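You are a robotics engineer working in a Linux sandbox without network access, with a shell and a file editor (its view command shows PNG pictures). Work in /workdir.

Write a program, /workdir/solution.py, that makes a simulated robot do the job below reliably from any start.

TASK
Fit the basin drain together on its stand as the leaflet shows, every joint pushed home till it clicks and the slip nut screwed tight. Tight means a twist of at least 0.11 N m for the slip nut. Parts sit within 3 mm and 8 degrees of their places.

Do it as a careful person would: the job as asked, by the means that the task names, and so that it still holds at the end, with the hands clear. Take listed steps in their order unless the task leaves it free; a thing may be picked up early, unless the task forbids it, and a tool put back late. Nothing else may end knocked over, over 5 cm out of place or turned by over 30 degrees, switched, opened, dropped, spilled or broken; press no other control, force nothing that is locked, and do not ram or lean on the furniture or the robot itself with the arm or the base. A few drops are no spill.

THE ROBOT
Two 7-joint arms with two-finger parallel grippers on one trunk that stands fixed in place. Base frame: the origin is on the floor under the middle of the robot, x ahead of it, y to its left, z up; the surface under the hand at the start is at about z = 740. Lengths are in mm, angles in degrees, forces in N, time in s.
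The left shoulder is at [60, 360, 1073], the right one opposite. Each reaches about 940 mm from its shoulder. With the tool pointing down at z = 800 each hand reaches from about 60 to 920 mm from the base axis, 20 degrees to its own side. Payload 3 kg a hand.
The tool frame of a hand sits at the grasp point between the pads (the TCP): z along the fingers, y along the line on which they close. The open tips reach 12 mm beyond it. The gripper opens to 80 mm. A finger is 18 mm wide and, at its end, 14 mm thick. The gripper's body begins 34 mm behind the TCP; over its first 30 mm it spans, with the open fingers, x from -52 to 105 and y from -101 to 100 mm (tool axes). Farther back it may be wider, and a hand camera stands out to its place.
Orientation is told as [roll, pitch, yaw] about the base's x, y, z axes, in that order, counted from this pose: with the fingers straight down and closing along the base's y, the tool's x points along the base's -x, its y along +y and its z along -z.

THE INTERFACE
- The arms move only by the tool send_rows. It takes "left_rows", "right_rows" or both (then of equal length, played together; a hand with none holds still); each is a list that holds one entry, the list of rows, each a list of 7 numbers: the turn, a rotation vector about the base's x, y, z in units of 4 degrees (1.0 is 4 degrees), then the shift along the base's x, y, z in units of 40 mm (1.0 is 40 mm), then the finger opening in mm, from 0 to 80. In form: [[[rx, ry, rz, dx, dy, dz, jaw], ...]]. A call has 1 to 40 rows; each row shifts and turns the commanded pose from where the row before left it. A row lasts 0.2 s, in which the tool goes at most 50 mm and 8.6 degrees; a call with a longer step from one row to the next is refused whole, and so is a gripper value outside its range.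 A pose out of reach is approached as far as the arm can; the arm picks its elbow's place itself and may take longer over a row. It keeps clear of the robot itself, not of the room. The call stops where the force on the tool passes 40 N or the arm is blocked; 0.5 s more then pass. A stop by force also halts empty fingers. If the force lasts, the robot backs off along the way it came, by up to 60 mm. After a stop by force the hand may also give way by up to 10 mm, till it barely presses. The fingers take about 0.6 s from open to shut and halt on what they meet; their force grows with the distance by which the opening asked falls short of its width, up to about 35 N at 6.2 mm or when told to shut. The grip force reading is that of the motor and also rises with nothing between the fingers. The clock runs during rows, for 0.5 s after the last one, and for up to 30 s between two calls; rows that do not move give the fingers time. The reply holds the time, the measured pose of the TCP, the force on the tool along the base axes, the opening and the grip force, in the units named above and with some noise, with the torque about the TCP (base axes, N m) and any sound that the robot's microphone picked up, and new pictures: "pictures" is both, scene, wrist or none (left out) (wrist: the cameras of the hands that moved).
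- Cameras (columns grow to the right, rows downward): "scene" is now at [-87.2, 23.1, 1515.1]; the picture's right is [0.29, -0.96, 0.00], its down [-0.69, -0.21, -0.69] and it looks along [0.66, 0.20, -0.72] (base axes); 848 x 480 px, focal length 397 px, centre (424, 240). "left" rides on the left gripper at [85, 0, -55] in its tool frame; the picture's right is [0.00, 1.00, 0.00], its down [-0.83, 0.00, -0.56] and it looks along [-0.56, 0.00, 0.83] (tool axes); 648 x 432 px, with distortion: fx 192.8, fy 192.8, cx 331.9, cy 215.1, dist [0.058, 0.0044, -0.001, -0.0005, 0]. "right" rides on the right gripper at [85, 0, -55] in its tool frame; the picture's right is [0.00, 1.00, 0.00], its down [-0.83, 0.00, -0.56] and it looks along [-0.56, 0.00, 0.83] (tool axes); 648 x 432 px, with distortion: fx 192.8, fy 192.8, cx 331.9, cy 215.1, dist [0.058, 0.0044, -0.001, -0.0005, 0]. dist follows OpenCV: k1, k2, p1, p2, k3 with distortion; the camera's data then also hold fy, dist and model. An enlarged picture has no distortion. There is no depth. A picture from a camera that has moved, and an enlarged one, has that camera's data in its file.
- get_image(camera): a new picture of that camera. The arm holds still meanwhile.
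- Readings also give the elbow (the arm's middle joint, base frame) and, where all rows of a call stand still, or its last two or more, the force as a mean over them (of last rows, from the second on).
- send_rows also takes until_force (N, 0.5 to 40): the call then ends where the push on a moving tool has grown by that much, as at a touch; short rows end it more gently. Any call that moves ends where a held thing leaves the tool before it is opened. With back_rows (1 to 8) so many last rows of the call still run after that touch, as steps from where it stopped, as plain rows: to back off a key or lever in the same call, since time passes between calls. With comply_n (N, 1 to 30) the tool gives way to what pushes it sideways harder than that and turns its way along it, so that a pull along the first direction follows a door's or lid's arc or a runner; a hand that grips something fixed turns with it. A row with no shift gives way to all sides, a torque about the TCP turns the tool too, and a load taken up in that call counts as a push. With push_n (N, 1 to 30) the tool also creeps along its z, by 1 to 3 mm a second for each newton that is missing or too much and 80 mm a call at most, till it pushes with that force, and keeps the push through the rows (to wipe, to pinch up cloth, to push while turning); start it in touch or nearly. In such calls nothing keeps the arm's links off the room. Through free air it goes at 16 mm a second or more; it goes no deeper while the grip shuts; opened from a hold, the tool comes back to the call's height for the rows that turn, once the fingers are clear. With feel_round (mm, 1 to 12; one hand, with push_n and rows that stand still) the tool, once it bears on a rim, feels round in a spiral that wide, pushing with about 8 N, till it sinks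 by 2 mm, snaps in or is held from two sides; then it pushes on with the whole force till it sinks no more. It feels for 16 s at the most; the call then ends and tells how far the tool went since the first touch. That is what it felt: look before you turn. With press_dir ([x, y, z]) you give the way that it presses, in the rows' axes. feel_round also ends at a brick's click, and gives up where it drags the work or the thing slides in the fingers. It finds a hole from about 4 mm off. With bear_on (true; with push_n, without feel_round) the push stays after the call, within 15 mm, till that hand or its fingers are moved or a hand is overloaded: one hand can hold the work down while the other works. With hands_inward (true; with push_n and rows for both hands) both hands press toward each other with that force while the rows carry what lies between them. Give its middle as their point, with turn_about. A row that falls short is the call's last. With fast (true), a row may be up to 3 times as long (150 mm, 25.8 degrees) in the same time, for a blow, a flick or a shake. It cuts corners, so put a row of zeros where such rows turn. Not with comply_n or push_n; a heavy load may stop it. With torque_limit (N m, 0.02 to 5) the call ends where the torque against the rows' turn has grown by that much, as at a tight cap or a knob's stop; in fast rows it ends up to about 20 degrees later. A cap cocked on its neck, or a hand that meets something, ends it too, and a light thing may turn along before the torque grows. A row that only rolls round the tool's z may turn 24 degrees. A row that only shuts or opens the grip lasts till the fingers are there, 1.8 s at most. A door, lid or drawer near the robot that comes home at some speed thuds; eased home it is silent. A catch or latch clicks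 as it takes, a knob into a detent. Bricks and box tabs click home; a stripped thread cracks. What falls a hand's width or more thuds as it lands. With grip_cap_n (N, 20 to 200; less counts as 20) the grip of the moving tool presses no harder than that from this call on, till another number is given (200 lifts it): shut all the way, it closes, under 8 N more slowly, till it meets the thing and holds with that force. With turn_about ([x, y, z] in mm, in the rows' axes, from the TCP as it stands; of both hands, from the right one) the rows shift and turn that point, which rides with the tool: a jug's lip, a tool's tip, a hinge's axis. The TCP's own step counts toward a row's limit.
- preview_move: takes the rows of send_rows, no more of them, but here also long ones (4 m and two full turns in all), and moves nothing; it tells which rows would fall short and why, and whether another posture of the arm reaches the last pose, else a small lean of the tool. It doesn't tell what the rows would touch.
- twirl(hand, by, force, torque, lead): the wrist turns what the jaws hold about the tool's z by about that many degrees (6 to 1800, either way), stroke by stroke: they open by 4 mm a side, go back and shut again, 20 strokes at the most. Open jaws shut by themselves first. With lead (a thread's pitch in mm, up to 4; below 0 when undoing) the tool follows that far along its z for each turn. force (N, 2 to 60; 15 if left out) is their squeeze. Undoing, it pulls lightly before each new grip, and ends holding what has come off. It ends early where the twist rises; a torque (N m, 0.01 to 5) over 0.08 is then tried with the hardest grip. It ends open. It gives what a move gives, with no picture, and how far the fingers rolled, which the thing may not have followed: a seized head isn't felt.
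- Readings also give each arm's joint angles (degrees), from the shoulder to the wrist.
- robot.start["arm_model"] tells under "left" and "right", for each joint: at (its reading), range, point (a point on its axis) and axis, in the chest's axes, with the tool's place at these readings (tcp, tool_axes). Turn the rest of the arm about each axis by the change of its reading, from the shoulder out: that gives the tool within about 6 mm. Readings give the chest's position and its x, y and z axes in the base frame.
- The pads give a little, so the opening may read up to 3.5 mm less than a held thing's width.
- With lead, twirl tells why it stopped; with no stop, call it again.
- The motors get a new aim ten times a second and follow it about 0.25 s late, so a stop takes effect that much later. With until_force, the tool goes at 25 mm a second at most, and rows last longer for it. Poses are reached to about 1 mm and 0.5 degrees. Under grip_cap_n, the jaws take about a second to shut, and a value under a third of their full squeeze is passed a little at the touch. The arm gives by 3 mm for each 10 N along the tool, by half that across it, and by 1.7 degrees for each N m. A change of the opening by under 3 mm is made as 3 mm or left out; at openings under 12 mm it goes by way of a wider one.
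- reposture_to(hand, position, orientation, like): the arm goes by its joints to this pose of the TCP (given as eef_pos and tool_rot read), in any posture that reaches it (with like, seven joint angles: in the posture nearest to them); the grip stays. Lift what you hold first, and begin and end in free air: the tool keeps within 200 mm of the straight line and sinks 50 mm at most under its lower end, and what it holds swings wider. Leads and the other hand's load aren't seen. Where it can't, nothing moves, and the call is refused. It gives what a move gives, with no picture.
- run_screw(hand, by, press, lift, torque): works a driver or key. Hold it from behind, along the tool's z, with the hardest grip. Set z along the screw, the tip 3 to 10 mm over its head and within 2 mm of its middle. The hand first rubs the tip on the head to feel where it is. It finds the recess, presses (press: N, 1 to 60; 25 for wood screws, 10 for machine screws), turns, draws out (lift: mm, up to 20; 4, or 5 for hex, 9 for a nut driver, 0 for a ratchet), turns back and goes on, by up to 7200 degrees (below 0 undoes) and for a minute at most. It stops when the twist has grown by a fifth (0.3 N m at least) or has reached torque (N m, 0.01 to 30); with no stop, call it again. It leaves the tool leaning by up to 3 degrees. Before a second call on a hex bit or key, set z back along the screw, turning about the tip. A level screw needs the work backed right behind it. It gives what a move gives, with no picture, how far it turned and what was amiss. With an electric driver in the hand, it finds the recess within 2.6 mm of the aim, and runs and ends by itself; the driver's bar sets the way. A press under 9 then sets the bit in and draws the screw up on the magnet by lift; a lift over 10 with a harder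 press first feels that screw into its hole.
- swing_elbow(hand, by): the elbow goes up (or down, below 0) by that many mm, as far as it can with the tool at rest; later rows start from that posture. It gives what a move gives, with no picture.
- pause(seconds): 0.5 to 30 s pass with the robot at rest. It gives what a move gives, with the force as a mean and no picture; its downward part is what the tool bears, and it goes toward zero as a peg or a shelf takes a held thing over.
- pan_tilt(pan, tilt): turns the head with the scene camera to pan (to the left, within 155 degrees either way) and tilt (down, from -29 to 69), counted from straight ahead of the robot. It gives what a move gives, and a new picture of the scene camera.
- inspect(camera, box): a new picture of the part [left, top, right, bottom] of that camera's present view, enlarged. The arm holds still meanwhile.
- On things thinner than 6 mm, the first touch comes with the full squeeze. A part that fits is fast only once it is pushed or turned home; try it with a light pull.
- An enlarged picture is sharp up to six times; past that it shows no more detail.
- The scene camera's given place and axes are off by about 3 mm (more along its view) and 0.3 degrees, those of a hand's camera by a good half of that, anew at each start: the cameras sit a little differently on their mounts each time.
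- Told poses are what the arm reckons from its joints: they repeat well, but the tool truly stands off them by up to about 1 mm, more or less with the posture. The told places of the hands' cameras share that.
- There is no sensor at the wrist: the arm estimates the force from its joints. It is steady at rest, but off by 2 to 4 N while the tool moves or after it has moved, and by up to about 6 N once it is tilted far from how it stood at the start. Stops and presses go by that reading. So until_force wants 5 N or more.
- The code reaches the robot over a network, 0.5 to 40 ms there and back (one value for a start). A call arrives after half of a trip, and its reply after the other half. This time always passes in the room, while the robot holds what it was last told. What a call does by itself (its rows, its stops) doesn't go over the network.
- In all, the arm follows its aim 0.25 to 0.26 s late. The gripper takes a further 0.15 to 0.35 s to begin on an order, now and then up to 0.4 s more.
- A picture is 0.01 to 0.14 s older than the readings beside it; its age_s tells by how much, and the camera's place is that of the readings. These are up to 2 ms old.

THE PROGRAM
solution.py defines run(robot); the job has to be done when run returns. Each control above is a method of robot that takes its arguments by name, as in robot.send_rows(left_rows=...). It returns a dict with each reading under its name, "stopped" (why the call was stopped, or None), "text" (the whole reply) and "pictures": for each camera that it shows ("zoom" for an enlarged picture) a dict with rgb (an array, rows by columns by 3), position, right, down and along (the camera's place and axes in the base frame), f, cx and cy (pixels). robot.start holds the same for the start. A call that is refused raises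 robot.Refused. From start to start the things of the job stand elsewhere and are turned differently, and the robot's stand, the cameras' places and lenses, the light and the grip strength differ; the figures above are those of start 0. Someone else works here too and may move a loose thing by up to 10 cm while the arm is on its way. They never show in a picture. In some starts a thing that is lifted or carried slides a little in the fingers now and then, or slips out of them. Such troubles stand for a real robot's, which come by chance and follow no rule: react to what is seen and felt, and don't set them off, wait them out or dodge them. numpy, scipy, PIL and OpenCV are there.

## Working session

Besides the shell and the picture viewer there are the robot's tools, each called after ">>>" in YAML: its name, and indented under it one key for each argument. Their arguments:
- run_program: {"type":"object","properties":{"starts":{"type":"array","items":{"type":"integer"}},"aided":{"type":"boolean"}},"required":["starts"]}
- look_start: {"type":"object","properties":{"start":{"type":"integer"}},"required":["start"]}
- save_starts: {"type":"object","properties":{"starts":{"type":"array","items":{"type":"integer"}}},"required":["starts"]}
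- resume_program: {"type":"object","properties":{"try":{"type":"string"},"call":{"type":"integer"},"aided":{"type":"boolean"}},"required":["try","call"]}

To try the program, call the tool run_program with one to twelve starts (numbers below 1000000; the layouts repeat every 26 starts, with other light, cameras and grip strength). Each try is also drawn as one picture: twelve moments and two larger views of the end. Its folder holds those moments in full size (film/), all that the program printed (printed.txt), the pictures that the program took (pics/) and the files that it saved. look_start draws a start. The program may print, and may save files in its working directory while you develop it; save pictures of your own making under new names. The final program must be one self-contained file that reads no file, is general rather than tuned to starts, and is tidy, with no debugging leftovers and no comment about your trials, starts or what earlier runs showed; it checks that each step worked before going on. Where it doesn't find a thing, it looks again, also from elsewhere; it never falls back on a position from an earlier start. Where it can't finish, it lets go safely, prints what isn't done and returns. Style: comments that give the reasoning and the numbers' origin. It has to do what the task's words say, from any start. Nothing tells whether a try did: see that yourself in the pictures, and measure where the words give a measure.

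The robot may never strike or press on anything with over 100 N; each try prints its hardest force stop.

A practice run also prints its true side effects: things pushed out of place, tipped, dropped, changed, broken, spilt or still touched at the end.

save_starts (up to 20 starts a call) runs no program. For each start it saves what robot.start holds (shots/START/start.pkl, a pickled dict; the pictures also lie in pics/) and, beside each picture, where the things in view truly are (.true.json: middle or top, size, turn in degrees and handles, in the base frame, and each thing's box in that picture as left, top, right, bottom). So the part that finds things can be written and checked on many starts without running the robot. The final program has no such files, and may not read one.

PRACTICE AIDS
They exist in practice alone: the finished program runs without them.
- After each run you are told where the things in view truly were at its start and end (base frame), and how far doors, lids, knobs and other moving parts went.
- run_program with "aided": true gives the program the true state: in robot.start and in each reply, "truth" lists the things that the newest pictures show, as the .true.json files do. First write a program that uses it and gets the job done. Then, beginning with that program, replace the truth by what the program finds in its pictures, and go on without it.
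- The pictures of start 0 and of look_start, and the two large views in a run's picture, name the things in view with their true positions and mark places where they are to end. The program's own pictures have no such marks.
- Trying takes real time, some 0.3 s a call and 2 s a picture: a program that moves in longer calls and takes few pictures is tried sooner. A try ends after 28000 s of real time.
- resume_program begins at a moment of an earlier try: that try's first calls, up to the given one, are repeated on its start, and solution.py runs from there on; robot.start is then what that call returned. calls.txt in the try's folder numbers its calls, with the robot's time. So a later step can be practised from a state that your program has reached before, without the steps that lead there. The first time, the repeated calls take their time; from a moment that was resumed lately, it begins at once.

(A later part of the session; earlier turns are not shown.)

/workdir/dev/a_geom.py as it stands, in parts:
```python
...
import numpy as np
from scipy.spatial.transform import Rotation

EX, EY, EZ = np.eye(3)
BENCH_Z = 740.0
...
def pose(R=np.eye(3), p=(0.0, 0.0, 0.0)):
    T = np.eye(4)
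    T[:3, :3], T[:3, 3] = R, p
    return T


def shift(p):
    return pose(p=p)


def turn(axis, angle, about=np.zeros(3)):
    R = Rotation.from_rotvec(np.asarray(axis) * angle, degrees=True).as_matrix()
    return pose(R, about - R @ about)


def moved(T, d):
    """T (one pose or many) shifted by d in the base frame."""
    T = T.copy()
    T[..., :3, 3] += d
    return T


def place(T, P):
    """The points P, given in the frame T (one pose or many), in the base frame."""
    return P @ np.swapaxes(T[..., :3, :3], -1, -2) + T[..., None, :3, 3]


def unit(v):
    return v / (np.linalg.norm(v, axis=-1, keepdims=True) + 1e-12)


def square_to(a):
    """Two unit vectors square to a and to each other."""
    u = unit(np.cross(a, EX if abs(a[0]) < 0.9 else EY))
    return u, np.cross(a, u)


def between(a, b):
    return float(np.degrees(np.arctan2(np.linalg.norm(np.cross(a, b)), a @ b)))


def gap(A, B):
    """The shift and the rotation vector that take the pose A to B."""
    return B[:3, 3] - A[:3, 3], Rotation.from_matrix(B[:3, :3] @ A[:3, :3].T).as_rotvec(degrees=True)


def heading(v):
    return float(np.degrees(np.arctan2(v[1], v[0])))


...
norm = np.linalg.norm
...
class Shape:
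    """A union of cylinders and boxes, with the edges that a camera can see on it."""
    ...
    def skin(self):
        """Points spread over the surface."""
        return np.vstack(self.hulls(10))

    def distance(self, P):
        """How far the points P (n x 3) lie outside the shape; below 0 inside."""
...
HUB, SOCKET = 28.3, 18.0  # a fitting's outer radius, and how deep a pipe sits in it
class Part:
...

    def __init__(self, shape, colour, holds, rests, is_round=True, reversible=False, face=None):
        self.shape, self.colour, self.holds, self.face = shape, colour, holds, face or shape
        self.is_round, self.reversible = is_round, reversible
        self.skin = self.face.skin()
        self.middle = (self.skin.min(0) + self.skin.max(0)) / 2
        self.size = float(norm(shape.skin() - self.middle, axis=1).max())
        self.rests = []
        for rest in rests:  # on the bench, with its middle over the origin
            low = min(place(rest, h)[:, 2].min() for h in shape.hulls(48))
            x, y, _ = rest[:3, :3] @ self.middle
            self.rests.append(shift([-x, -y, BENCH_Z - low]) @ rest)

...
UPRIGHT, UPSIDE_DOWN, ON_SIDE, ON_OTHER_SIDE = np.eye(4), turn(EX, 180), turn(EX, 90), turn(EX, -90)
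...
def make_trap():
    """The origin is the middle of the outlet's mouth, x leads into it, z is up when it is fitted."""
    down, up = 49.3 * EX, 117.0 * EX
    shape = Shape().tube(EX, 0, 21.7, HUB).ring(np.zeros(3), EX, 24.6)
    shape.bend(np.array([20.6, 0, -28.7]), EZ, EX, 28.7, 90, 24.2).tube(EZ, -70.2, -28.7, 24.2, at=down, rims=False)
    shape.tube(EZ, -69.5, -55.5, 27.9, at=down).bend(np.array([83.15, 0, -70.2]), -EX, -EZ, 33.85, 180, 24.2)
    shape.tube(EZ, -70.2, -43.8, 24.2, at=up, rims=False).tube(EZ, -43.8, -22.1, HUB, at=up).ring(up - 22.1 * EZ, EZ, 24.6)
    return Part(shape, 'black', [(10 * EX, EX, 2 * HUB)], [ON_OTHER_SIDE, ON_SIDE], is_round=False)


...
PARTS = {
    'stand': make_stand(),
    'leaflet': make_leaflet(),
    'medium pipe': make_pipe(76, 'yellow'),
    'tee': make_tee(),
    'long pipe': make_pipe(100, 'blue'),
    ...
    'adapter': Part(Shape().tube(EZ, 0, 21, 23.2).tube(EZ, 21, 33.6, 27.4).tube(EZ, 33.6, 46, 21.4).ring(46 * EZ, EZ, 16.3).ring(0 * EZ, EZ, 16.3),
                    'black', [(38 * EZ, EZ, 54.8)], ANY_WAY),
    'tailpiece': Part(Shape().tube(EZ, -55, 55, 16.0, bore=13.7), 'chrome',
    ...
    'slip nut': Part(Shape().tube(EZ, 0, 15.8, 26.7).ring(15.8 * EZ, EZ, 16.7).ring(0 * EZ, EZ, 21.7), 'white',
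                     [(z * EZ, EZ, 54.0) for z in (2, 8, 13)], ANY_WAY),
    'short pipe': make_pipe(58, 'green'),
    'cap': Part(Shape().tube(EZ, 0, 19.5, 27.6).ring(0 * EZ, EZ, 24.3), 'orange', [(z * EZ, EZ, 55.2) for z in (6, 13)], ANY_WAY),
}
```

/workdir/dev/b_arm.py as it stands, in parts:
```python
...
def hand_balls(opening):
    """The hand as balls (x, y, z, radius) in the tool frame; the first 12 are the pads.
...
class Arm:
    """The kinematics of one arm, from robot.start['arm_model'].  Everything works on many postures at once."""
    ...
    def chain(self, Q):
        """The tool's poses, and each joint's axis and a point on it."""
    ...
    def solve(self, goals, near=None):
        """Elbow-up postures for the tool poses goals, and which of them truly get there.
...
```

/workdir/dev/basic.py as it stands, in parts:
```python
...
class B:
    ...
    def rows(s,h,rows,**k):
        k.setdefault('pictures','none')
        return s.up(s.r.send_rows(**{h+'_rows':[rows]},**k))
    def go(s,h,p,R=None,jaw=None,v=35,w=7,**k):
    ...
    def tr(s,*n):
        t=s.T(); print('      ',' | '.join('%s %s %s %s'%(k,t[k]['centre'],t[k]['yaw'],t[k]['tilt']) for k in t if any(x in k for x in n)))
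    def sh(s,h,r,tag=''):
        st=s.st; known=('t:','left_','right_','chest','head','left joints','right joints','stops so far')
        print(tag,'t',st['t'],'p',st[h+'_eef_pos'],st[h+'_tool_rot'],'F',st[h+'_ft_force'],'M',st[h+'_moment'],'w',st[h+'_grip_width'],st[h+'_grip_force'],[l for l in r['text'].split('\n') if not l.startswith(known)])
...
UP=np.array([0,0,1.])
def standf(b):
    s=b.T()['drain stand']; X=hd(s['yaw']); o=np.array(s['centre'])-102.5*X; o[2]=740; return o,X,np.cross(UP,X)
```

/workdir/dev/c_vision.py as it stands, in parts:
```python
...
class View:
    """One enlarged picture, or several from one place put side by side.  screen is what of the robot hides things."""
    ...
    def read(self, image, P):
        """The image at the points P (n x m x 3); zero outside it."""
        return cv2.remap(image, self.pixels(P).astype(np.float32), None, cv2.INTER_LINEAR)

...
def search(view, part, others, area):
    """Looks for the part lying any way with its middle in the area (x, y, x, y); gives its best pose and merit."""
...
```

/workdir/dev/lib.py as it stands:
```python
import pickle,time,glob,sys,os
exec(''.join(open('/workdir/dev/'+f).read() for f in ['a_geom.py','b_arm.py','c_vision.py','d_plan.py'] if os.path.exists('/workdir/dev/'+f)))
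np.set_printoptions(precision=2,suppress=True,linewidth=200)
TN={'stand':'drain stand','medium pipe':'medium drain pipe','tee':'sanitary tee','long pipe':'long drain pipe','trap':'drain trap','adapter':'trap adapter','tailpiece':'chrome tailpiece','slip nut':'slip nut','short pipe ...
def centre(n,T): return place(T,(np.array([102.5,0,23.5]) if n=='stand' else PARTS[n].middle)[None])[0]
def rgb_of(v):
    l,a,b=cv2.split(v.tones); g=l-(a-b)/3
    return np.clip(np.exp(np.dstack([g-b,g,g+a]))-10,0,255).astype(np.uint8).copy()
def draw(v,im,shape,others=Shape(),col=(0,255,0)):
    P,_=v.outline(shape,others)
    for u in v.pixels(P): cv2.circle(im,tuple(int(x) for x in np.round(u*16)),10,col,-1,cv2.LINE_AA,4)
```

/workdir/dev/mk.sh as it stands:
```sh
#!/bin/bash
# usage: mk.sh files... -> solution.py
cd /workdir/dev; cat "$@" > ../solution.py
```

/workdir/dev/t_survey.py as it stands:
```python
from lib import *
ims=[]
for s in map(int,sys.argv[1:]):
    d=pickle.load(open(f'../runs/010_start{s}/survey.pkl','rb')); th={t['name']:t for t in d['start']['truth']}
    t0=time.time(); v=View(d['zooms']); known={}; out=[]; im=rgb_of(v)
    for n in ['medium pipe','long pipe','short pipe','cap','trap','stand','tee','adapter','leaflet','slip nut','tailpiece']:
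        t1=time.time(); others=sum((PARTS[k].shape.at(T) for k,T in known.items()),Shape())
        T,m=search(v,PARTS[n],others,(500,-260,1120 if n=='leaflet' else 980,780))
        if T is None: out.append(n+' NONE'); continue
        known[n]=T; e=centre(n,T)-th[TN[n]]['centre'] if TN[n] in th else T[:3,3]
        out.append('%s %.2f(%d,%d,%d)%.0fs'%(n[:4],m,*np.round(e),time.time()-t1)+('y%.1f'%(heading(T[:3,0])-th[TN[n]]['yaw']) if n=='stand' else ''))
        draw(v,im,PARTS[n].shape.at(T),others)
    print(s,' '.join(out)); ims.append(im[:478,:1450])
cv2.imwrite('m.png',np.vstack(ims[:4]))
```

```bash
cd /workdir/dev; cat > d_plan.py <<'E'


# --------------------------------------------------------------------------------------- planning

class Joint:
    """Where a part belongs in the stand's frame, the way it goes there, and how far from first touch to home."""

    def __init__(self, seat, way, depth=SOCKET):
        self.seat, self.way, self.depth = seat, way, depth


# In the leaflet's order.  Each seat follows from the one before, the parts' lengths and the depth of a socket.
JOINTS = {
    'medium pipe': Joint(shift([0, 0, 67]), -EZ),
    'tee': Joint(shift([0, 0, 142]), -EZ),
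    'long pipe': Joint(shift([94, 0, 149.2]) @ turn(EY, 90), -EX),
    'trap': Joint(shift([126, 0, 149.2]), -EX),
    'adapter': Joint(shift([243, 0, 109.1]), -EZ),
    'tailpiece': Joint(shift([243, 0, 170]), -EZ, 40),
    'slip nut': Joint(shift([243, 0, 190]), -EZ, 35),
    'short pipe': Joint(shift([0, 0, 208]), -EZ),
    'cap': Joint(shift([0, 0, 221]), -EZ, 16),
}
STAND_OFF = 22.0  # between two parts while the hand looks at their joint
HOVER = 85.0      # the hand looks at a part from this far back: there its camera's axis meets the fingers'
BACK_OFF = 50.0   # then the fingers are clear of what they let go


def backed(T, by):
    return T @ shift(-by * EZ)


def open_for(width):
    return min(80.0, width + 26.0)


def balls_at(T, balls):
    return np.concatenate([place(T, balls[:, :3]), np.broadcast_to(balls[:, 3:], (len(T), len(balls), 1))], 2)


class Room:
    """What an arm must keep clear of: the bench, the wall on the left, shapes, and the other arm as balls."""

    def __init__(self, wall, shapes, balls=np.zeros((0, 4))):
        self.wall, self.balls = wall, balls
        self.shapes = [(shape, shape.skin().min(0), shape.skin().max(0)) for shape in shapes]

    def clearance(self, balls):
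        """For n sets of balls (n x m x 4), the room that each has; what is over 30 mm is not told apart."""
        P, r = balls[..., :3].reshape(-1, 3), balls[..., 3].ravel()
        room = np.minimum(np.minimum(self.wall - P[:, 1] - r, 30), 10 * (P[:, 2] - r - BENCH_Z))  # the bench's height is sure

        def near(low, high):
            return np.flatnonzero((np.abs(P - (low + high) / 2) - (high - low) / 2).max(1) < r + 30)

        for shape, low, high in self.shapes:
            i = near(low, high)
            room[i] = np.minimum(room[i], shape.distance(P[i]) - r[i])
        if len(self.balls):
            i = near((self.balls[:, :3] - self.balls[:, 3:]).min(0), (self.balls[:, :3] + self.balls[:, 3:]).max(0))
            room[i] = np.minimum(room[i], (cdist(P[i], self.balls[:, :3]) - self.balls[:, 3]).min(1) - r[i])
        return room.reshape(balls.shape[:2]).min(1)


class Grasps:
    """All ways to hold a part, in steps of 15 degrees: the tool's poses in its frame, and the widths.

    Grasps of one kind differ only by a spin or a reversal that leaves the part looking the same.
    """

    def __init__(self, part):
        steps = np.arange(0, 360, 15)
        poses, widths = [], []
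        for point, axis, width in part.holds:
            y = square_to(axis)[0]
            first = pose(np.column_stack([np.cross(y, axis), y, axis]), point)
            tools = np.array([first @ turn(EZ, a) for a in steps])[:, None] @ np.array([turn(EY, a) for a in steps])
            tools = tools.reshape(-1, 4, 4)
            for back, opening in ((0, width + 2), (0, open_for(width)), (20, open_for(width)), (40, open_for(width))):
                balls = balls_at(backed(tools, back), hand_balls(opening)).reshape(-1, 4)
                tools = tools[(part.shape.distance(balls[:, :3]) - balls[:, 3]).reshape(len(tools), -1).min(1) > 0]
            poses.append(tools)
            widths += [width] * len(tools)
        self.poses, self.widths = np.concatenate(poses), np.array(widths)
        self.kinds = np.arange(len(self.poses))
        self.alike = np.eye(4)[None]
        if part.is_round:
            traits = self.poses[:, 2] * (np.sign(self.poses[:, 2, 3:]) if part.reversible else 1)
            self.kinds = np.unique(np.round(traits, 2) + 0.0, axis=0, return_inverse=True)[1].ravel()
            self.alike = np.array([turn(EZ, a) @ end for a in steps for end in [UPRIGHT, UPSIDE_DOWN][:1 + part.reversible]])

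    def by_kind(self, costs):
        best = np.full(self.kinds.max() + 1, np.inf)
        np.minimum.at(best, self.kinds, costs)
        return best


def rate(arm, room, stations, lean=91.0):
    """The cost of n ways of doing a thing (inf: can't be done), and the arm's posture at the first station of each.

    stations: the tool's poses (n x 4 x 4) and its balls, for each place that the hand goes through
    in straight moves.  lean: by how much the fingers may point away from straight down.
    """
    down = -stations[0][0][:, 2, 2]
    costs, postures = np.full(len(down), np.inf), np.zeros((len(down), 7))
    live = np.flatnonzero(down > np.cos(np.radians(lean)))
    gaps = np.full(len(down), 30.0)
    for tools, balls in stations[::-1]:
        if len(live):
            gaps[live] = np.minimum(gaps[live], room.clearance(balls_at(tools[live], balls)))
            live = live[gaps[live] > 0]
    strain, Q = np.zeros(len(down)), None
    for tools, _ in stations:
        if not len(live):
            return costs, postures
        first = Q is None
        Q, reached = arm.solve(tools[live], Q)
        if first:
            postures[live] = Q
        gaps[live] = np.minimum(gaps[live], room.clearance(arm.balls(Q)[1]))
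        strain[live] = np.maximum(strain[live], arm.strain(Q)[0])
        good = reached & (gaps[live] > 0)
        live, Q = live[good], Q[good]
    costs[live] = strain[live] + 1.5 * np.exp(-gaps[live] / 5) + 0.6 * (1 - down[live])
    return costs, postures


def pick_stations(tools, width):
    """Looking, coming in, and lifted; putting a part down is the same backwards."""
    wide = hand_balls(open_for(width))
    return [(backed(tools, HOVER), wide), (backed(tools, HOVER / 2), wide), (tools, wide), (moved(tools, 40 * EZ), hand_balls(width))]


def fit_stations(tools, width, way, depth):
    """Looking at the joint, half way, home, let go and backed off."""
    shut, loose = hand_balls(width + 2), hand_balls(width + 14)
    far = -(depth + STAND_OFF) * way
    return [(moved(tools, far), shut), (moved(tools, far / 2), shut), (tools, shut), (tools, loose),
            (backed(tools, BACK_OFF / 2), loose), (backed(tools, BACK_OFF), loose)]


def rate_grasps(arm, room, grasps, T, stations, lean):
    """rate() for all grasps of a part that is at T."""
    costs, postures = np.full(len(grasps.poses), np.inf), np.zeros((len(grasps.poses), 7))
    for width in np.unique(grasps.widths):
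        these = grasps.widths == width
        costs[these], postures[these] = rate(arm, room, stations(T @ grasps.poses[these], width), lean)
    return costs, postures


def find_route(arm, room, start, goal, balls):
    """Postures that lead from start to goal by straight moves of the joints, or None.  balls: the hand and its load."""
    def sweep(Q):
        tools, links = arm.balls(Q)
        return tools[:, :3, 3], np.minimum(room.clearance(links), room.clearance(balls_at(tools, balls)))

    ends, spare = sweep(np.array([start, goal]))

    def is_free(a, b):
        spots, gaps = sweep(np.linspace(a, b, 3 + int(np.abs(b - a).max() / 1.5)))
        # 18 mm of room, but near either end only what is there.
        return (gaps >= np.minimum((spare - 2 + 0.15 * cdist(spots, ends)).min(1), 18)).all()

    def raised(q, by):
        T = arm.chain(q[None])[0]
        return arm.solve(moved(T, by * EZ - 0.3 * by * unit((T[0, :3, 3] - arm.points[0]) * [1, 1, 0])), q)[0][0]

    heights = (0, 50, 110, 200)
    firsts, lasts = ([raised(q, h) if h else q for h in heights] for q in (start, goal))
    firsts = [(h, q) for h, q in zip(heights, firsts) if is_free(start, q)]
    lasts = [(h, q) for h, q in zip(heights, lasts) if is_free(q, goal)]
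    pairs = sorted(((h + k, a, b) for h, a in firsts for k, b in lasts), key=lambda pair: pair[0])
    for _, a, b in pairs:
        if is_free(a, b):
            return [a, b, goal]
    scatter = np.random.default_rng(0)
    for _, a, b in pairs[::-1] * 8:
        between_them = np.clip(raised((a + b) / 2, 120) + scatter.normal(0, 20, 7), *arm.limits.T)
        if is_free(a, between_them) and is_free(between_them, b):
            return [a, between_them, b, goal]
    return None
E
sed -i 's/^from scipy.spatial.transform import Rotation/from scipy.spatial.distance import cdist\nfrom scipy.spatial.transform import Rotation/' a_geom.py
cat > t_plan.py <<'E'
from lib import *
import json
G={}
for n in JOINTS:
    t=time.time(); G[n]=Grasps(PARTS[n]); print(n,len(G[n].poses),G[n].kinds.max()+1,'%.1fs'%(time.time()-t),end='; ')
print()
def layout(s):
    st=pickle.load(open(f'../shots/{s}/start.pkl','rb')); th={}
    for c in ['scene','left','right']:
        for t in json.load(open(f'../shots/{s}/pics/000_{c}.true.json'))['things']: th.setdefault(t['name'],t)
    at={}
    for n,k in TN.items():
        if n=='leaflet': continue
        t=th[k]; p=PARTS[n]; c=np.array(t['centre'])*[1,1,0]; Y=turn(EZ,t['yaw'])
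        if n=='stand': at[n]=shift(c+740*EZ)@Y@shift([-102.5,0,0])
        elif n=='trap': at[n]=shift(c)@turn(EZ,t['yaw']+90)@p.rests[0]
        elif t['tilt']<45: at[n]=shift(c)@Y@p.rests[0]
        else: at[n]=shift(c)@Y@p.rests[1]
    at['leaflet']=shift([max(at['stand'][0,3]+125,900),at['stand'][1,3]-100,740]) if s!=3 else shift([912,173,740])
    return st,at
if __name__=='__main__':
  for s in map(int,sys.argv[1:]):
    st,at=layout(s); chest=pose(np.array(st['chest axes']).T,st['chest position']); A={h:Arm(st['arm_model'][h],chest) for h in('left','right')}
    wall=max(max(place(T,PARTS[n].skin)[:,1].max() for n,T in at.items())+50,620); out=[]; t0=time.time()
    for n,j in JOINTS.items():
        room=Room(wall,[PARTS[k].shape.at(T) for k,T in at.items() if k!=n]); g=G[n]; seat=at['stand']@j.seat; way=at['stand'][:3,:3]@j.way; best=(np.inf,); info=''
        for h in (['right'] if j.way[0] else A):
            pc,_=rate_grasps(A[h],room,g,at[n],pick_stations,62); fc,_=rate_grasps(A[h],room,g,seat,lambda T,w:fit_stations(T,w,way,j.depth),91)
            tot=pc+g.by_kind(fc)[g.kinds]; i=tot.argmin(); info+='%s%.1f/%.1f'%(h[0],pc.min(),fc.min())
            if tot[i]<best[0]:
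                k=np.where(g.kinds==g.kinds[i],fc,np.inf).argmin()
                best=(tot[i],h,between((at[n]@g.poses[i])[:3,2],-EZ),between((seat@g.poses[k])[:3,2],-EZ))
        out.append('%s:%s'%(n[:3],'%s%.1f(%d,%d)'%(best[1][0],best[0],round(best[2]),round(best[3])) if len(best)>1 else 'NONE['+info+']')); at[n]=seat
    print(s,' '.join(out),'%.0fs'%(time.time()-t0),flush=True)
E
(OMP_NUM_THREADS=1 python3 t_plan.py $(seq 0 12) > /tmp/a.txt &  OMP_NUM_THREADS=1 python3 t_plan.py $(seq 13 25) > /tmp/b.txt; wait); cat /tmp/a.txt; tail -n +2 /tmp/b.txt
```

```text
medium pipe 1440 30 0.0s; tee 1035 1035 0.2s; long pipe 1392 29 0.0s; trap 273 273 0.1s; adapter 312 13 0.0s; tailpiece 1152 24 0.0s; slip nut 1728 72 0.0s; short pipe 1152 24 0.0s; cap 1056 44 0.0s; 
0 med:l0.6(15,75) tee:NONE[l0.0/0.0rinf/0.2] lon:r1.1(0,30) tra:r1.7(0,90) ada:l0.4(0,0) tai:l0.5(45,45) sli:NONE[linf/0.3rinf/0.5] sho:l0.8(15,75) cap:NONE[linf/0.6rinf/1.3] 6s
1 med:NONE[l1.1/0.0rinf/inf] tee:NONE[l0.0/0.0rinf/inf] lon:NONE[r0.0/inf] tra:NONE[rinf/inf] ada:l0.4(0,0) tai:l0.0(0,0) sli:NONE[linf/0.3rinf/0.9] sho:l0.7(15,75) cap:NONE[linf/0.6rinf/inf] 6s
2 med:l0.6(30,60) tee:NONE[l0.0/0.0rinf/0.4] lon:r0.2(0,30) tra:r2.0(0,90) ada:l0.4(0,0) tai:l0.0(0,0) sli:NONE[linf/0.3rinf/0.6] sho:l0.7(15,75) cap:NONE[linf/0.6rinf/inf] 6s
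3 med:l1.5(15,75) tee:NONE[l0.0/0.0rinf/0.2] lon:r0.1(15,21) tra:r1.6(0,90) ada:l0.4(0,0) tai:l0.1(15,15) sli:NONE[linf/0.3rinf/0.5] sho:l0.1(0,0) cap:NONE[linf/0.6rinf/1.4] 6s
4 med:l1.0(15,75) tee:NONE[l0.6/0.0rinf/0.3] lon:r0.1(15,21) tra:r1.7(0,90) ada:l0.4(0,0) tai:l0.0(0,0) sli:NONE[linf/0.3rinf/0.6] sho:l0.7(15,75) cap:NONE[linf/0.6rinf/1.4] 5s
5 med:l2.4(0,90) tee:NONE[l0.0/0.0rinf/0.2] lon:r0.1(0,30) tra:r1.8(0,90) ada:l0.4(0,0) tai:l0.0(0,0) sli:NONE[linf/0.3rinf/0.6] sho:l0.7(15,75) cap:NONE[linf/0.6rinf/1.2] 5s
6 med:l0.6(30,60) tee:NONE[l0.1/0.0rinf/0.3] lon:r0.3(0,30) tra:NONE[r1.2/0.6] ada:l0.4(0,0) tai:l0.1(15,15) sli:NONE[linf/0.3rinf/0.5] sho:l0.8(15,75) cap:NONE[linf/0.6rinf/inf] 5s
7 med:l0.6(15,75) tee:NONE[l0.0/0.0rinf/0.2] lon:r0.1(15,21) tra:NONE[r0.0/0.6] ada:l0.4(0,0) tai:l0.5(45,45) sli:NONE[linf/0.3rinf/0.5] sho:l0.7(15,75) cap:NONE[linf/0.6rinf/1.4] 6s
8 med:l0.8(15,75) tee:NONE[l0.4/0.0rinf/0.2] lon:r0.2(15,21) tra:r1.6(0,90) ada:l0.4(0,0) tai:l0.0(0,0) sli:NONE[linf/0.3rinf/0.5] sho:l0.8(15,75) cap:NONE[linf/0.6rinf/1.4] 5s
9 med:l0.1(15,15) tee:NONE[l0.0/0.0rinf/0.4] lon:r0.2(0,30) tra:r4.9(21,76) ada:l0.4(0,0) tai:l0.0(0,0) sli:NONE[linf/0.3rinf/0.6] sho:l0.7(15,75) cap:NONE[linf/0.6rinf/inf] 5s
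10 med:l0.7(15,75) tee:NONE[l0.0/0.0rinf/inf] lon:r0.6(30,52) tra:NONE[rinf/1.0] ada:l0.4(0,0) tai:l0.0(0,0) sli:NONE[linf/0.3rinf/0.6] sho:l0.7(30,60) cap:NONE[linf/0.6rinf/inf] 5s
11 med:l0.1(15,15) tee:NONE[l0.0/0.0rinf/inf] lon:r1.3(30,52) tra:NONE[r0.6/inf] ada:l0.4(0,0) tai:l0.0(15,15) sli:NONE[linf/0.5rinf/0.6] sho:l0.7(15,75) cap:NONE[linf/0.7rinf/inf] 5s
12 med:l0.7(15,75) tee:NONE[l0.0/0.0rinf/inf] lon:r0.3(15,47) tra:NONE[rinf/0.9] ada:l0.4(15,15) tai:l0.2(30,30) sli:NONE[linf/0.6rinf/0.7] sho:l0.8(15,75) cap:NONE[linf/0.6rinf/inf] 6s
13 med:l0.7(15,75) tee:l0.0(0,0) lon:r0.4(15,33) tra:NONE[r0.7/0.7] ada:l0.4(0,0) tai:l0.0(0,0) sli:NONE[linf/0.3rinf/0.6] sho:l0.6(45,45) cap:NONE[linf/0.6rinf/inf] 6s
14 med:l0.7(15,75) tee:NONE[l0.1/0.0rinf/inf] lon:r1.7(45,60) tra:NONE[rinf/inf] ada:l0.4(0,0) tai:l0.0(0,0) sli:NONE[linf/0.3rinf/0.8] sho:l1.1(30,60) cap:NONE[linf/0.7rinf/inf] 6s
15 med:l0.7(15,75) tee:NONE[l0.0/0.0rinf/inf] lon:r0.6(60,41) tra:NONE[rinf/0.9] ada:l0.4(0,0) tai:l0.0(0,0) sli:NONE[linf/0.3rinf/0.6] sho:l0.6(30,60) cap:NONE[linf/0.6rinf/inf] 6s
16 med:l0.8(30,60) tee:NONE[l0.0/0.0rinf/inf] lon:NONE[r0.0/inf] tra:NONE[r0.7/2.4] ada:l0.7(15,15) tai:l0.4(30,30) sli:NONE[linf/0.9rinf/0.9] sho:l0.7(15,75) cap:NONE[linf/0.6rinf/inf] 5s
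17 med:l0.0(0,0) tee:NONE[l0.0/0.0rinf/0.8] lon:r0.2(15,47) tra:NONE[rinf/0.8] ada:l0.5(15,15) tai:l0.1(15,15) sli:NONE[linf/0.6rinf/0.9] sho:l0.6(30,60) cap:NONE[linf/0.6rinf/2.0] 5s
18 med:l1.3(0,90) tee:l0.0(0,0) lon:NONE[rinf/0.0] tra:r2.1(15,90) ada:l0.4(0,0) tai:l0.0(0,0) sli:NONE[linf/0.3rinf/0.5] sho:l0.7(30,60) cap:NONE[linf/0.6rinf/1.2] 6s
19 med:l0.7(30,60) tee:NONE[l0.0/0.0rinf/inf] lon:r0.3(15,33) tra:NONE[r0.8/0.7] ada:l0.4(0,0) tai:l0.0(0,0) sli:NONE[linf/0.3rinf/0.8] sho:l0.7(30,60) cap:NONE[linf/0.6rinf/inf] 6s
20 med:l1.3(15,75) tee:l0.0(0,0) lon:r0.3(30,41) tra:NONE[r0.6/0.9] ada:l0.4(0,0) tai:l0.1(15,15) sli:NONE[linf/0.3rinf/0.6] sho:l0.7(30,60) cap:NONE[linf/0.6rinf/inf] 5s
21 med:l2.0(0,90) tee:NONE[l0.0/0.0rinf/inf] lon:r0.5(30,52) tra:NONE[r0.3/0.8] ada:l0.4(0,0) tai:l0.0(0,0) sli:NONE[linf/0.3rinf/0.9] sho:l0.6(30,60) cap:NONE[linf/0.6rinf/inf] 5s
22 med:l0.7(15,75) tee:NONE[l0.0/0.0rinf/0.4] lon:r0.2(15,33) tra:NONE[rinf/0.7] ada:l0.4(0,0) tai:l0.2(30,30) sli:NONE[linf/0.3rinf/0.6] sho:l0.1(0,0) cap:NONE[linf/0.6rinf/inf] 6s
23 med:NONE[linf/0.0rinf/inf] tee:l0.0(0,0) lon:r0.2(15,33) tra:NONE[r1.0/0.7] ada:l0.5(15,15) tai:l0.0(15,15) sli:NONE[linf/0.6rinf/0.7] sho:l0.7(15,75) cap:NONE[linf/0.6rinf/inf] 6s
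24 med:l0.8(15,75) tee:NONE[l0.0/0.0rinf/1.4] lon:r0.4(0,45) tra:NONE[r1.8/0.7] ada:l0.4(0,0) tai:l0.0(15,15) sli:NONE[linf/0.6rinf/0.6] sho:l0.6(45,45) cap:NONE[linf/0.6rinf/inf] 6s
25 med:l0.8(30,60) tee:NONE[l0.2/0.0rinf/inf] lon:r0.5(0,45) tra:r4.9(21,76) ada:l0.6(0,0) tai:l0.7(45,45) sli:NONE[linf/0.5rinf/0.6] sho:l0.1(0,0) cap:NONE[linf/0.6rinf/inf] 5s
```

```bash
cd /workdir/dev
cat > x7.py <<'E'

def run(robot):
    b=B(robot); h='left'; o,X,Y=standf(b)
    b.go('right',[500,-250,1080])
    p=o+X*50+UP*42
    b.go(h,p+UP*150,[0,0,0],jaw=0); b.go(h,p); b.sh(h,b.go(h,p),'at')
    for k in range(6):
        r=b.rows(h,[[0,0,0,*(-X*4/40),0]]*1+[[0,0,0,0,0,0,0]]*2); b.sh(h,r); b.tr('stand')
        if abs(r['left_ft_force'][1])>28: break
    b.go(h,p); b.go(h,p+UP*150)
E
./mk.sh basic.py x7.py
```

```text
(no output)
```

>>> run_program:
  starts: [2]
  aided: true

```text
start 2: the program ran to its end; ended at 16 s after 12 calls; force stops 0; side effects: none; picture: runs/011_start2/film.png
truly, at the start (base frame, mm): drain stand middle [751.0, 185.0, 763.0], turned -87.0 degrees; chrome tailpiece middle [582.0, 522.0, 795.0], turned -103.0 degrees; medium drain pipe middle [551.0, 190.0, 764.0], turned -167.0 degrees; sanitary tee middle [700.0, 478.0, 768.0], turned 165.0 degrees; long drain pipe middle [597.0, 23.0, 764.0], turned 22.0 degrees; drain trap middle [746.0, -133.0, 769.0], turned -178.0 degrees; trap adapter middle [612.0, 296.0, 763.0], turned 156.0 degrees; slip nut middle [590.0, 386.0, 748.0], turned -119.0 degrees; short drain pipe middle [606.0, -108.0, 764.0], turned 163.0 degrees; test cap middle [604.0, 630.0, 750.0], turned -135.0 degrees
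truly, at the end (base frame, mm): drain stand middle [750.0, 197.0, 763.0], turned -87.0 degrees; chrome tailpiece middle [582.0, 522.0, 795.0], turned -103.0 degrees; medium drain pipe middle [551.0, 190.0, 764.0], turned -167.0 degrees; sanitary tee middle [700.0, 478.0, 768.0], turned 165.0 degrees; long drain pipe middle [597.0, 23.0, 764.0], turned 22.0 degrees; drain trap middle [746.0, -133.0, 769.0], turned -178.0 degrees; trap adapter middle [612.0, 296.0, 763.0], turned 156.0 degrees; slip nut middle [590.0, 386.0, 748.0], turned -119.0 degrees; short drain pipe middle [606.0, -108.0, 764.0], turned 163.0 degrees; test cap middle [604.0, 630.0, 750.0], turned -135.0 degrees; leaflet middle [944.0, 240.0, 873.0], turned -91.0 degrees; lead plug middle [617.0, -480.0, 746.0], turned -90.0 degrees; lead plug middle [578.0, -529.0, 746.0], turned -90.0 degrees; lead plug middle [695.0, -480.0, 746.0], turned -90.0 degrees
at t 6.7 p [747.7, 237.5, 781.9] [0.1, -0.2, 0.3] F [-1.5, -0.2, 0.5] M [0.0, -0.12, -0.14] w 0.0 30.2 []
 t 7.8 p [747.8, 241.4, 781.7] [0.0, -0.2, 0.3] F [-0.3, -0.6, 0.5] M [-0.02, -0.02, -0.15] w 0.0 30.2 []
       drain stand [751.0, 185.0, 763.0] -87.0 0
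 t 9.0 p [747.9, 245.2, 782.1] [0.1, -0.2, 0.3] F [-0.6, -1.2, 1.1] M [-0.07, 0.0, -0.12] w 0.0 30.1 []
       drain stand [751.0, 185.0, 763.0] -87.0 0
 t 10.1 p [747.5, 247.3, 782.9] [-0.1, -0.2, 0.2] F [-1.3, -3.7, -0.2] M [-0.11, -0.12, -0.15] w 0.0 30.2 []
       drain stand [750.0, 186.0, 763.0] -87.0 0
 t 11.2 p [747.5, 251.1, 783.1] [-0.1, -0.3, 0.1] F [-0.2, -6.2, 0.4] M [0.06, -0.04, -0.11] w 0.0 30.3 []
       drain stand [750.0, 190.0, 763.0] -87.0 0
 t 12.3 p [747.0, 254.8, 783.4] [-0.1, -0.3, 0.1] F [-1.6, -4.7, 1.4] M [-0.03, -0.11, -0.13] w 0.0 30.4 []
       drain stand [750.0, 194.0, 763.0] -87.0 0
 t 13.5 p [747.5, 258.3, 783.9] [-0.1, -0.3, 0.1] F [-0.6, -5.6, 3.2] M [-0.05, -0.12, -0.17] w 0.0 30.4 []
       drain stand [750.0, 197.0, 763.0] -87.0 0
```

```bash
cd /workdir/dev; cat > t2.py <<'E'
from t_plan import *
for s in [0,1,11,15,23]:
    d=pickle.load(open(f'../runs/010_start{s}/survey.pkl','rb')); v=View(d['zooms']); st,at=layout(s)
    for n in('trap','tee','medium pipe'):
        c=centre(n,at[n]); T,m=search(v,PARTS[n],Shape(),(c[0]-30,c[1]-30,c[0]+30,c[1]+30)); print(s,n,gap(at[n],T)[1].round(),end=' | ')
    print()
for s in range(26):
    st,at=layout(s); hub=place(at['trap'],10*EX[None])[0]; seat=place(at['stand'],np.array([[136,0,149.]]))[0]
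    print(s,hub[:2].round(),'R%d L%d'%(norm(hub[:2]-[60,-360]),norm(hub[:2]-[60,360])),'yaw %d'%heading(at['trap'][:3,0]),'seat',seat[:2].round(),'R%d L%d'%(norm(seat[:2]-[60,-360]),norm(seat[:2]-[60,360])))
g=G['trap']; z=g.poses[:,:3,2]; y=g.poses[:,:3,1]
for T in g.poses:
    if abs(T[2,1])>.9 and T[2,1]>0 and T[1,2]>0: print('(%d,%d,%s)'%(np.degrees(np.arcsin(T[1,1])).round(),np.degrees(np.arcsin(T[0,2])).round(),'camback' if T[0,0]>0 else 'camfront'),end=' ')
E
python3 t2.py
```

```text
medium pipe 1440 30 0.1s; tee 1035 1035 0.2s; long pipe 1392 29 0.0s; trap 273 273 0.1s; adapter 312 13 0.0s; tailpiece 1152 24 0.0s; slip nut 1728 72 0.0s; short pipe 1152 24 0.0s; cap 1056 44 0.0s; 
0 trap [0. 0. 0.] | 0 tee [-0.  0. -0.] | 0 medium pipe [ -0.   0. -30.] | 
1 trap [ 0. -0.  0.] | 1 tee [-0.  0. -1.] | 1 medium pipe [  0.   0. 179.] | 
11 trap [-0.  0. -0.] | 11 tee [-0.  0. -0.] | 11 medium pipe [-0. -0. 74.] | 
15 trap [ 0. -0.  0.] | 15 tee [-0.  0. -0.] | 15 medium pipe [  0.  -0. 104.] | 
23 trap [0. 0. 0.] | 23 tee [0. 0. 1.] | 23 medium pipe [-0.  0. -0.] | 
0 [770. -37.] R779 L813 yaw -91 seat [723. 156.] R839 L693
1 [818.  42.] R858 L822 yaw -85 seat [758. 254.] R929 L705
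2 [794. -69.] R789 L849 yaw -88 seat [753. 152.] R861 L723
3 [744. -60.] R747 L802 yaw -109 seat [725. 154.] R840 L696
4 [777. -79.] R770 L840 yaw -86 seat [745. 139.] R847 L720
5 [778. -66.] R775 L834 yaw -88 seat [739. 147.] R846 L711
6 [805. -58.] R803 L853 yaw -99 seat [741. 142.] R845 L714
7 [764. -47.] R770 L813 yaw -76 seat [725. 154.] R840 L696
8 [768. -53.] R772 L819 yaw -72 seat [725. 154.] R840 L696
9 [758. -82.] R751 L826 yaw -87 seat [739. 150.] R849 L711
10 [859. -40.] R860 L893 yaw -109 seat [764. 200.] R899 L721
11 [809. -60.] R806 L858 yaw -59 seat [818. 151.] R914 L786
12 [859. -42.] R859 L893 yaw -66 seat [790. 149.] R889 L759
13 [798. -18.] R813 L829 yaw -75 seat [753. 173.] R874 L718
14 [831. -43.] R833 L869 yaw -89 seat [797. 186.] R917 L757
15 [859. -95.] R841 L919 yaw -123 seat [773. 165.] R885 L739
16 [811. -80.] R801 L870 yaw -93 seat [828. 153.] R923 L795
17 [834. -71.] R826 L885 yaw -109 seat [784. 152.] R887 L753
18 [750. -74.] R747 L814 yaw -96 seat [729. 146.] R838 L702
19 [830. -58.] R827 L876 yaw -66 seat [748. 194.] R883 L707
20 [798. -57.] R798 L847 yaw -86 seat [762. 170.] R879 L727
21 [780. -40.] R787 L823 yaw -102 seat [746. 218.] R897 L700
22 [852. -90.] R836 L911 yaw -113 seat [754. 149.] R860 L725
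23 [807. -59.] R805 L856 yaw -94 seat [773. 149.] R875 L743
24 [804. -50.] R805 L849 yaw -100 seat [772. 144.] R872 L744
25 [785. -63.] R783 L839 yaw -105 seat [775. 154.] R880 L743
(0,30,camfront) (0,15,camfront) (0,0,camfront) (-15,60,camfront) (-15,45,camfront) (-15,30,camfront) (-15,15,camfront) (15,75,camfront) (15,60,camfront) (15,30,camfront) (15,15,camfront) (15,0,camfront) (15,-15,camfront) 
```

```bash
cd /workdir/dev; python3 - <<'E'
s=open('d_plan.py').read()
s=s.replace('''            tools = tools.reshape(-1, 4, 4)
''','''            tools = np.array([backed(tools, back) for back in part.depths]).reshape(-1, 4, 4)
''')
s=s.replace('''            traits = self.poses[:, 2] * (np.sign(self.poses[:, 2, 3:]) if part.reversible else 1)
''','''            traits = self.poses[:, 2] * (np.sign(self.poses[:, 2, 3:]) if part.reversible else 1)
''')
open('d_plan.py','w').write(s)
s=open('a_geom.py').read()
s=s.replace("reversible=False, face=None):","reversible=False, face=None, depths=(3,)):")
s=s.replace("self.is_round, self.reversible = is_round, reversible","self.is_round, self.reversible, self.depths = is_round, reversible, depths")
s=s.replace("[ON_OTHER_SIDE, ON_SIDE], is_round=False)","[ON_OTHER_SIDE, ON_SIDE], is_round=False, depths=(3, 8))")
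s=s.replace("[(10 * EX, EX, 2 * HUB)]","[(x * EX, EX, 2 * HUB) for x in (7, 11)]")
s=s.replace("for z in (2, 8, 13)]","for z in (2, 8, 13)]").replace("for z in (6, 13)]","for z in (6, 13)]").replace("(38 * EZ, EZ, 54.8)","(35 * EZ, EZ, 54.8)")
open('a_geom.py','w').write(s)
E
cat > t3.py <<'E'
from t_plan import *
for s in range(26):
    st,at=layout(s); chest=pose(np.array(st['chest axes']).T,st['chest position']); A={h:Arm(st['arm_model'][h],chest) for h in('left','right')}
    out=[]
    for n,j in JOINTS.items():
        seat=at['stand']@j.seat
        if n in('trap','long pipe'):
            room=Room(800,[PARTS[k].shape.at(T) for k,T in at.items() if k!=n]); g=G[n];  way=at['stand'][:3,:3]@j.way
            for h in A:
                pc,_=rate_grasps(A[h],room,g,at[n],pick_stations,62); fc,_=rate_grasps(A[h],room,g,seat,lambda T,w:fit_stations(T,w,way,j.depth),91)
                tot=pc+g.by_kind(fc)[g.kinds]; out.append('%s %s p%.1f f%.1f t%.1f |'%(n[:4],h[0],pc.min(),fc.min(),tot.min()))
        at[n]=seat
    print(s,*out)
E
python3 t3.py
```

```text
medium pipe 1728 36 0.1s; tee 1104 1104 0.2s; long pipe 1728 36 0.0s; trap 1273 1273 0.4s; adapter 360 15 0.0s; tailpiece 1392 29 0.0s; slip nut 1728 72 0.0s; short pipe 1440 30 0.0s; cap 1152 48 0.0s; 
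0 long l p0.0 f0.0 t0.2 | long r p0.0 f0.0 t0.6 | trap l p0.0 f0.6 tinf | trap r p0.0 f0.6 t1.7 |
1 long l p0.0 f0.0 t0.1 | long r p0.0 finf tinf | trap l p0.1 f0.6 tinf | trap r pinf f1.8 tinf |
2 long l p0.0 f0.0 t0.1 | long r p0.0 f0.1 t0.2 | trap l p0.2 f0.6 tinf | trap r p0.0 f0.7 t1.9 |
3 long l p0.0 f0.0 t0.2 | long r p0.0 f0.0 t0.1 | trap l p0.0 f0.6 tinf | trap r p0.0 f0.6 t1.6 |
4 long l p0.0 f0.0 t0.1 | long r p0.0 f0.1 t0.1 | trap l p0.2 f0.6 tinf | trap r p0.0 f0.6 t1.6 |
5 long l p0.0 f0.0 t0.3 | long r p0.0 f0.1 t0.1 | trap l p0.2 f0.6 tinf | trap r p0.0 f0.6 t1.7 |
6 long l p0.0 f0.0 t0.2 | long r p0.0 f0.1 t0.2 | trap l pinf f0.6 tinf | trap r p0.0 f0.6 tinf |
7 long l p0.0 f0.0 t0.1 | long r p0.0 f0.0 t0.1 | trap l p0.1 f0.6 tinf | trap r p0.0 f0.6 tinf |
8 long l p0.0 f0.0 t0.1 | long r p0.0 f0.0 t0.2 | trap l p0.1 f0.6 tinf | trap r p0.0 f0.6 t1.6 |
9 long l p0.0 f0.0 t0.2 | long r p0.0 f0.1 t0.1 | trap l p0.0 f0.6 tinf | trap r p0.0 f0.6 t2.2 |
10 long l p0.0 f0.0 t0.1 | long r p0.0 f0.3 t0.6 | trap l pinf f0.6 tinf | trap r pinf f0.8 tinf |
11 long l p0.0 f0.0 t0.0 | long r p0.0 f0.7 t1.1 | trap l p0.6 f0.6 tinf | trap r p0.0 f1.1 tinf |
12 long l p0.0 f0.1 t0.1 | long r p0.0 f0.2 t0.3 | trap l p2.9 f0.6 tinf | trap r pinf f0.8 tinf |
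13 long l p0.0 f0.0 t0.1 | long r p0.0 f0.1 t0.3 | trap l p0.2 f0.6 tinf | trap r p0.0 f0.7 tinf |
14 long l p0.0 f0.0 t0.5 | long r p0.0 f1.0 t1.3 | trap l p1.3 f0.6 tinf | trap r p0.4 f1.1 tinf |
15 long l p0.0 f0.0 t0.5 | long r p0.0 f0.2 t0.6 | trap l pinf f0.6 tinf | trap r pinf f0.7 tinf |
16 long l p0.0 f0.1 t0.1 | long r p0.0 f1.5 t1.7 | trap l p1.4 f0.6 tinf | trap r p0.0 f1.4 tinf |
17 long l p0.0 f0.1 t0.1 | long r p0.0 f0.2 t0.2 | trap l pinf f0.6 tinf | trap r p0.4 f0.8 tinf |
18 long l p0.1 f0.0 t0.2 | long r p1.3 f0.0 t2.1 | trap l p0.0 f0.6 tinf | trap r p0.0 f0.6 t1.6 |
19 long l p0.0 f0.0 t0.1 | long r p0.0 f0.2 t0.2 | trap l p0.6 f0.6 tinf | trap r p0.1 f0.7 tinf |
20 long l p0.0 f0.0 t0.0 | long r p0.0 f0.2 t0.3 | trap l p0.2 f0.6 tinf | trap r p0.0 f0.7 tinf |
21 long l p0.0 f0.0 t0.1 | long r p0.0 f0.2 t0.5 | trap l p0.0 f0.6 tinf | trap r p0.0 f0.8 tinf |
22 long l p0.0 f0.0 t0.1 | long r p0.0 f0.1 t0.2 | trap l pinf f0.6 tinf | trap r pinf f0.7 tinf |
23 long l p0.0 f0.1 t0.1 | long r p0.0 f0.1 t0.2 | trap l p1.1 f0.6 tinf | trap r p0.0 f0.7 tinf |
24 long l p0.0 f0.0 t0.1 | long r p0.0 f0.1 t0.3 | trap l p1.9 f0.6 tinf | trap r p0.0 f0.7 tinf |
25 long l p0.0 f0.0 t0.1 | long r p0.0 f0.2 t0.5 | trap l p0.2 f0.6 tinf | trap r p0.0 f0.7 t4.1 |
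```

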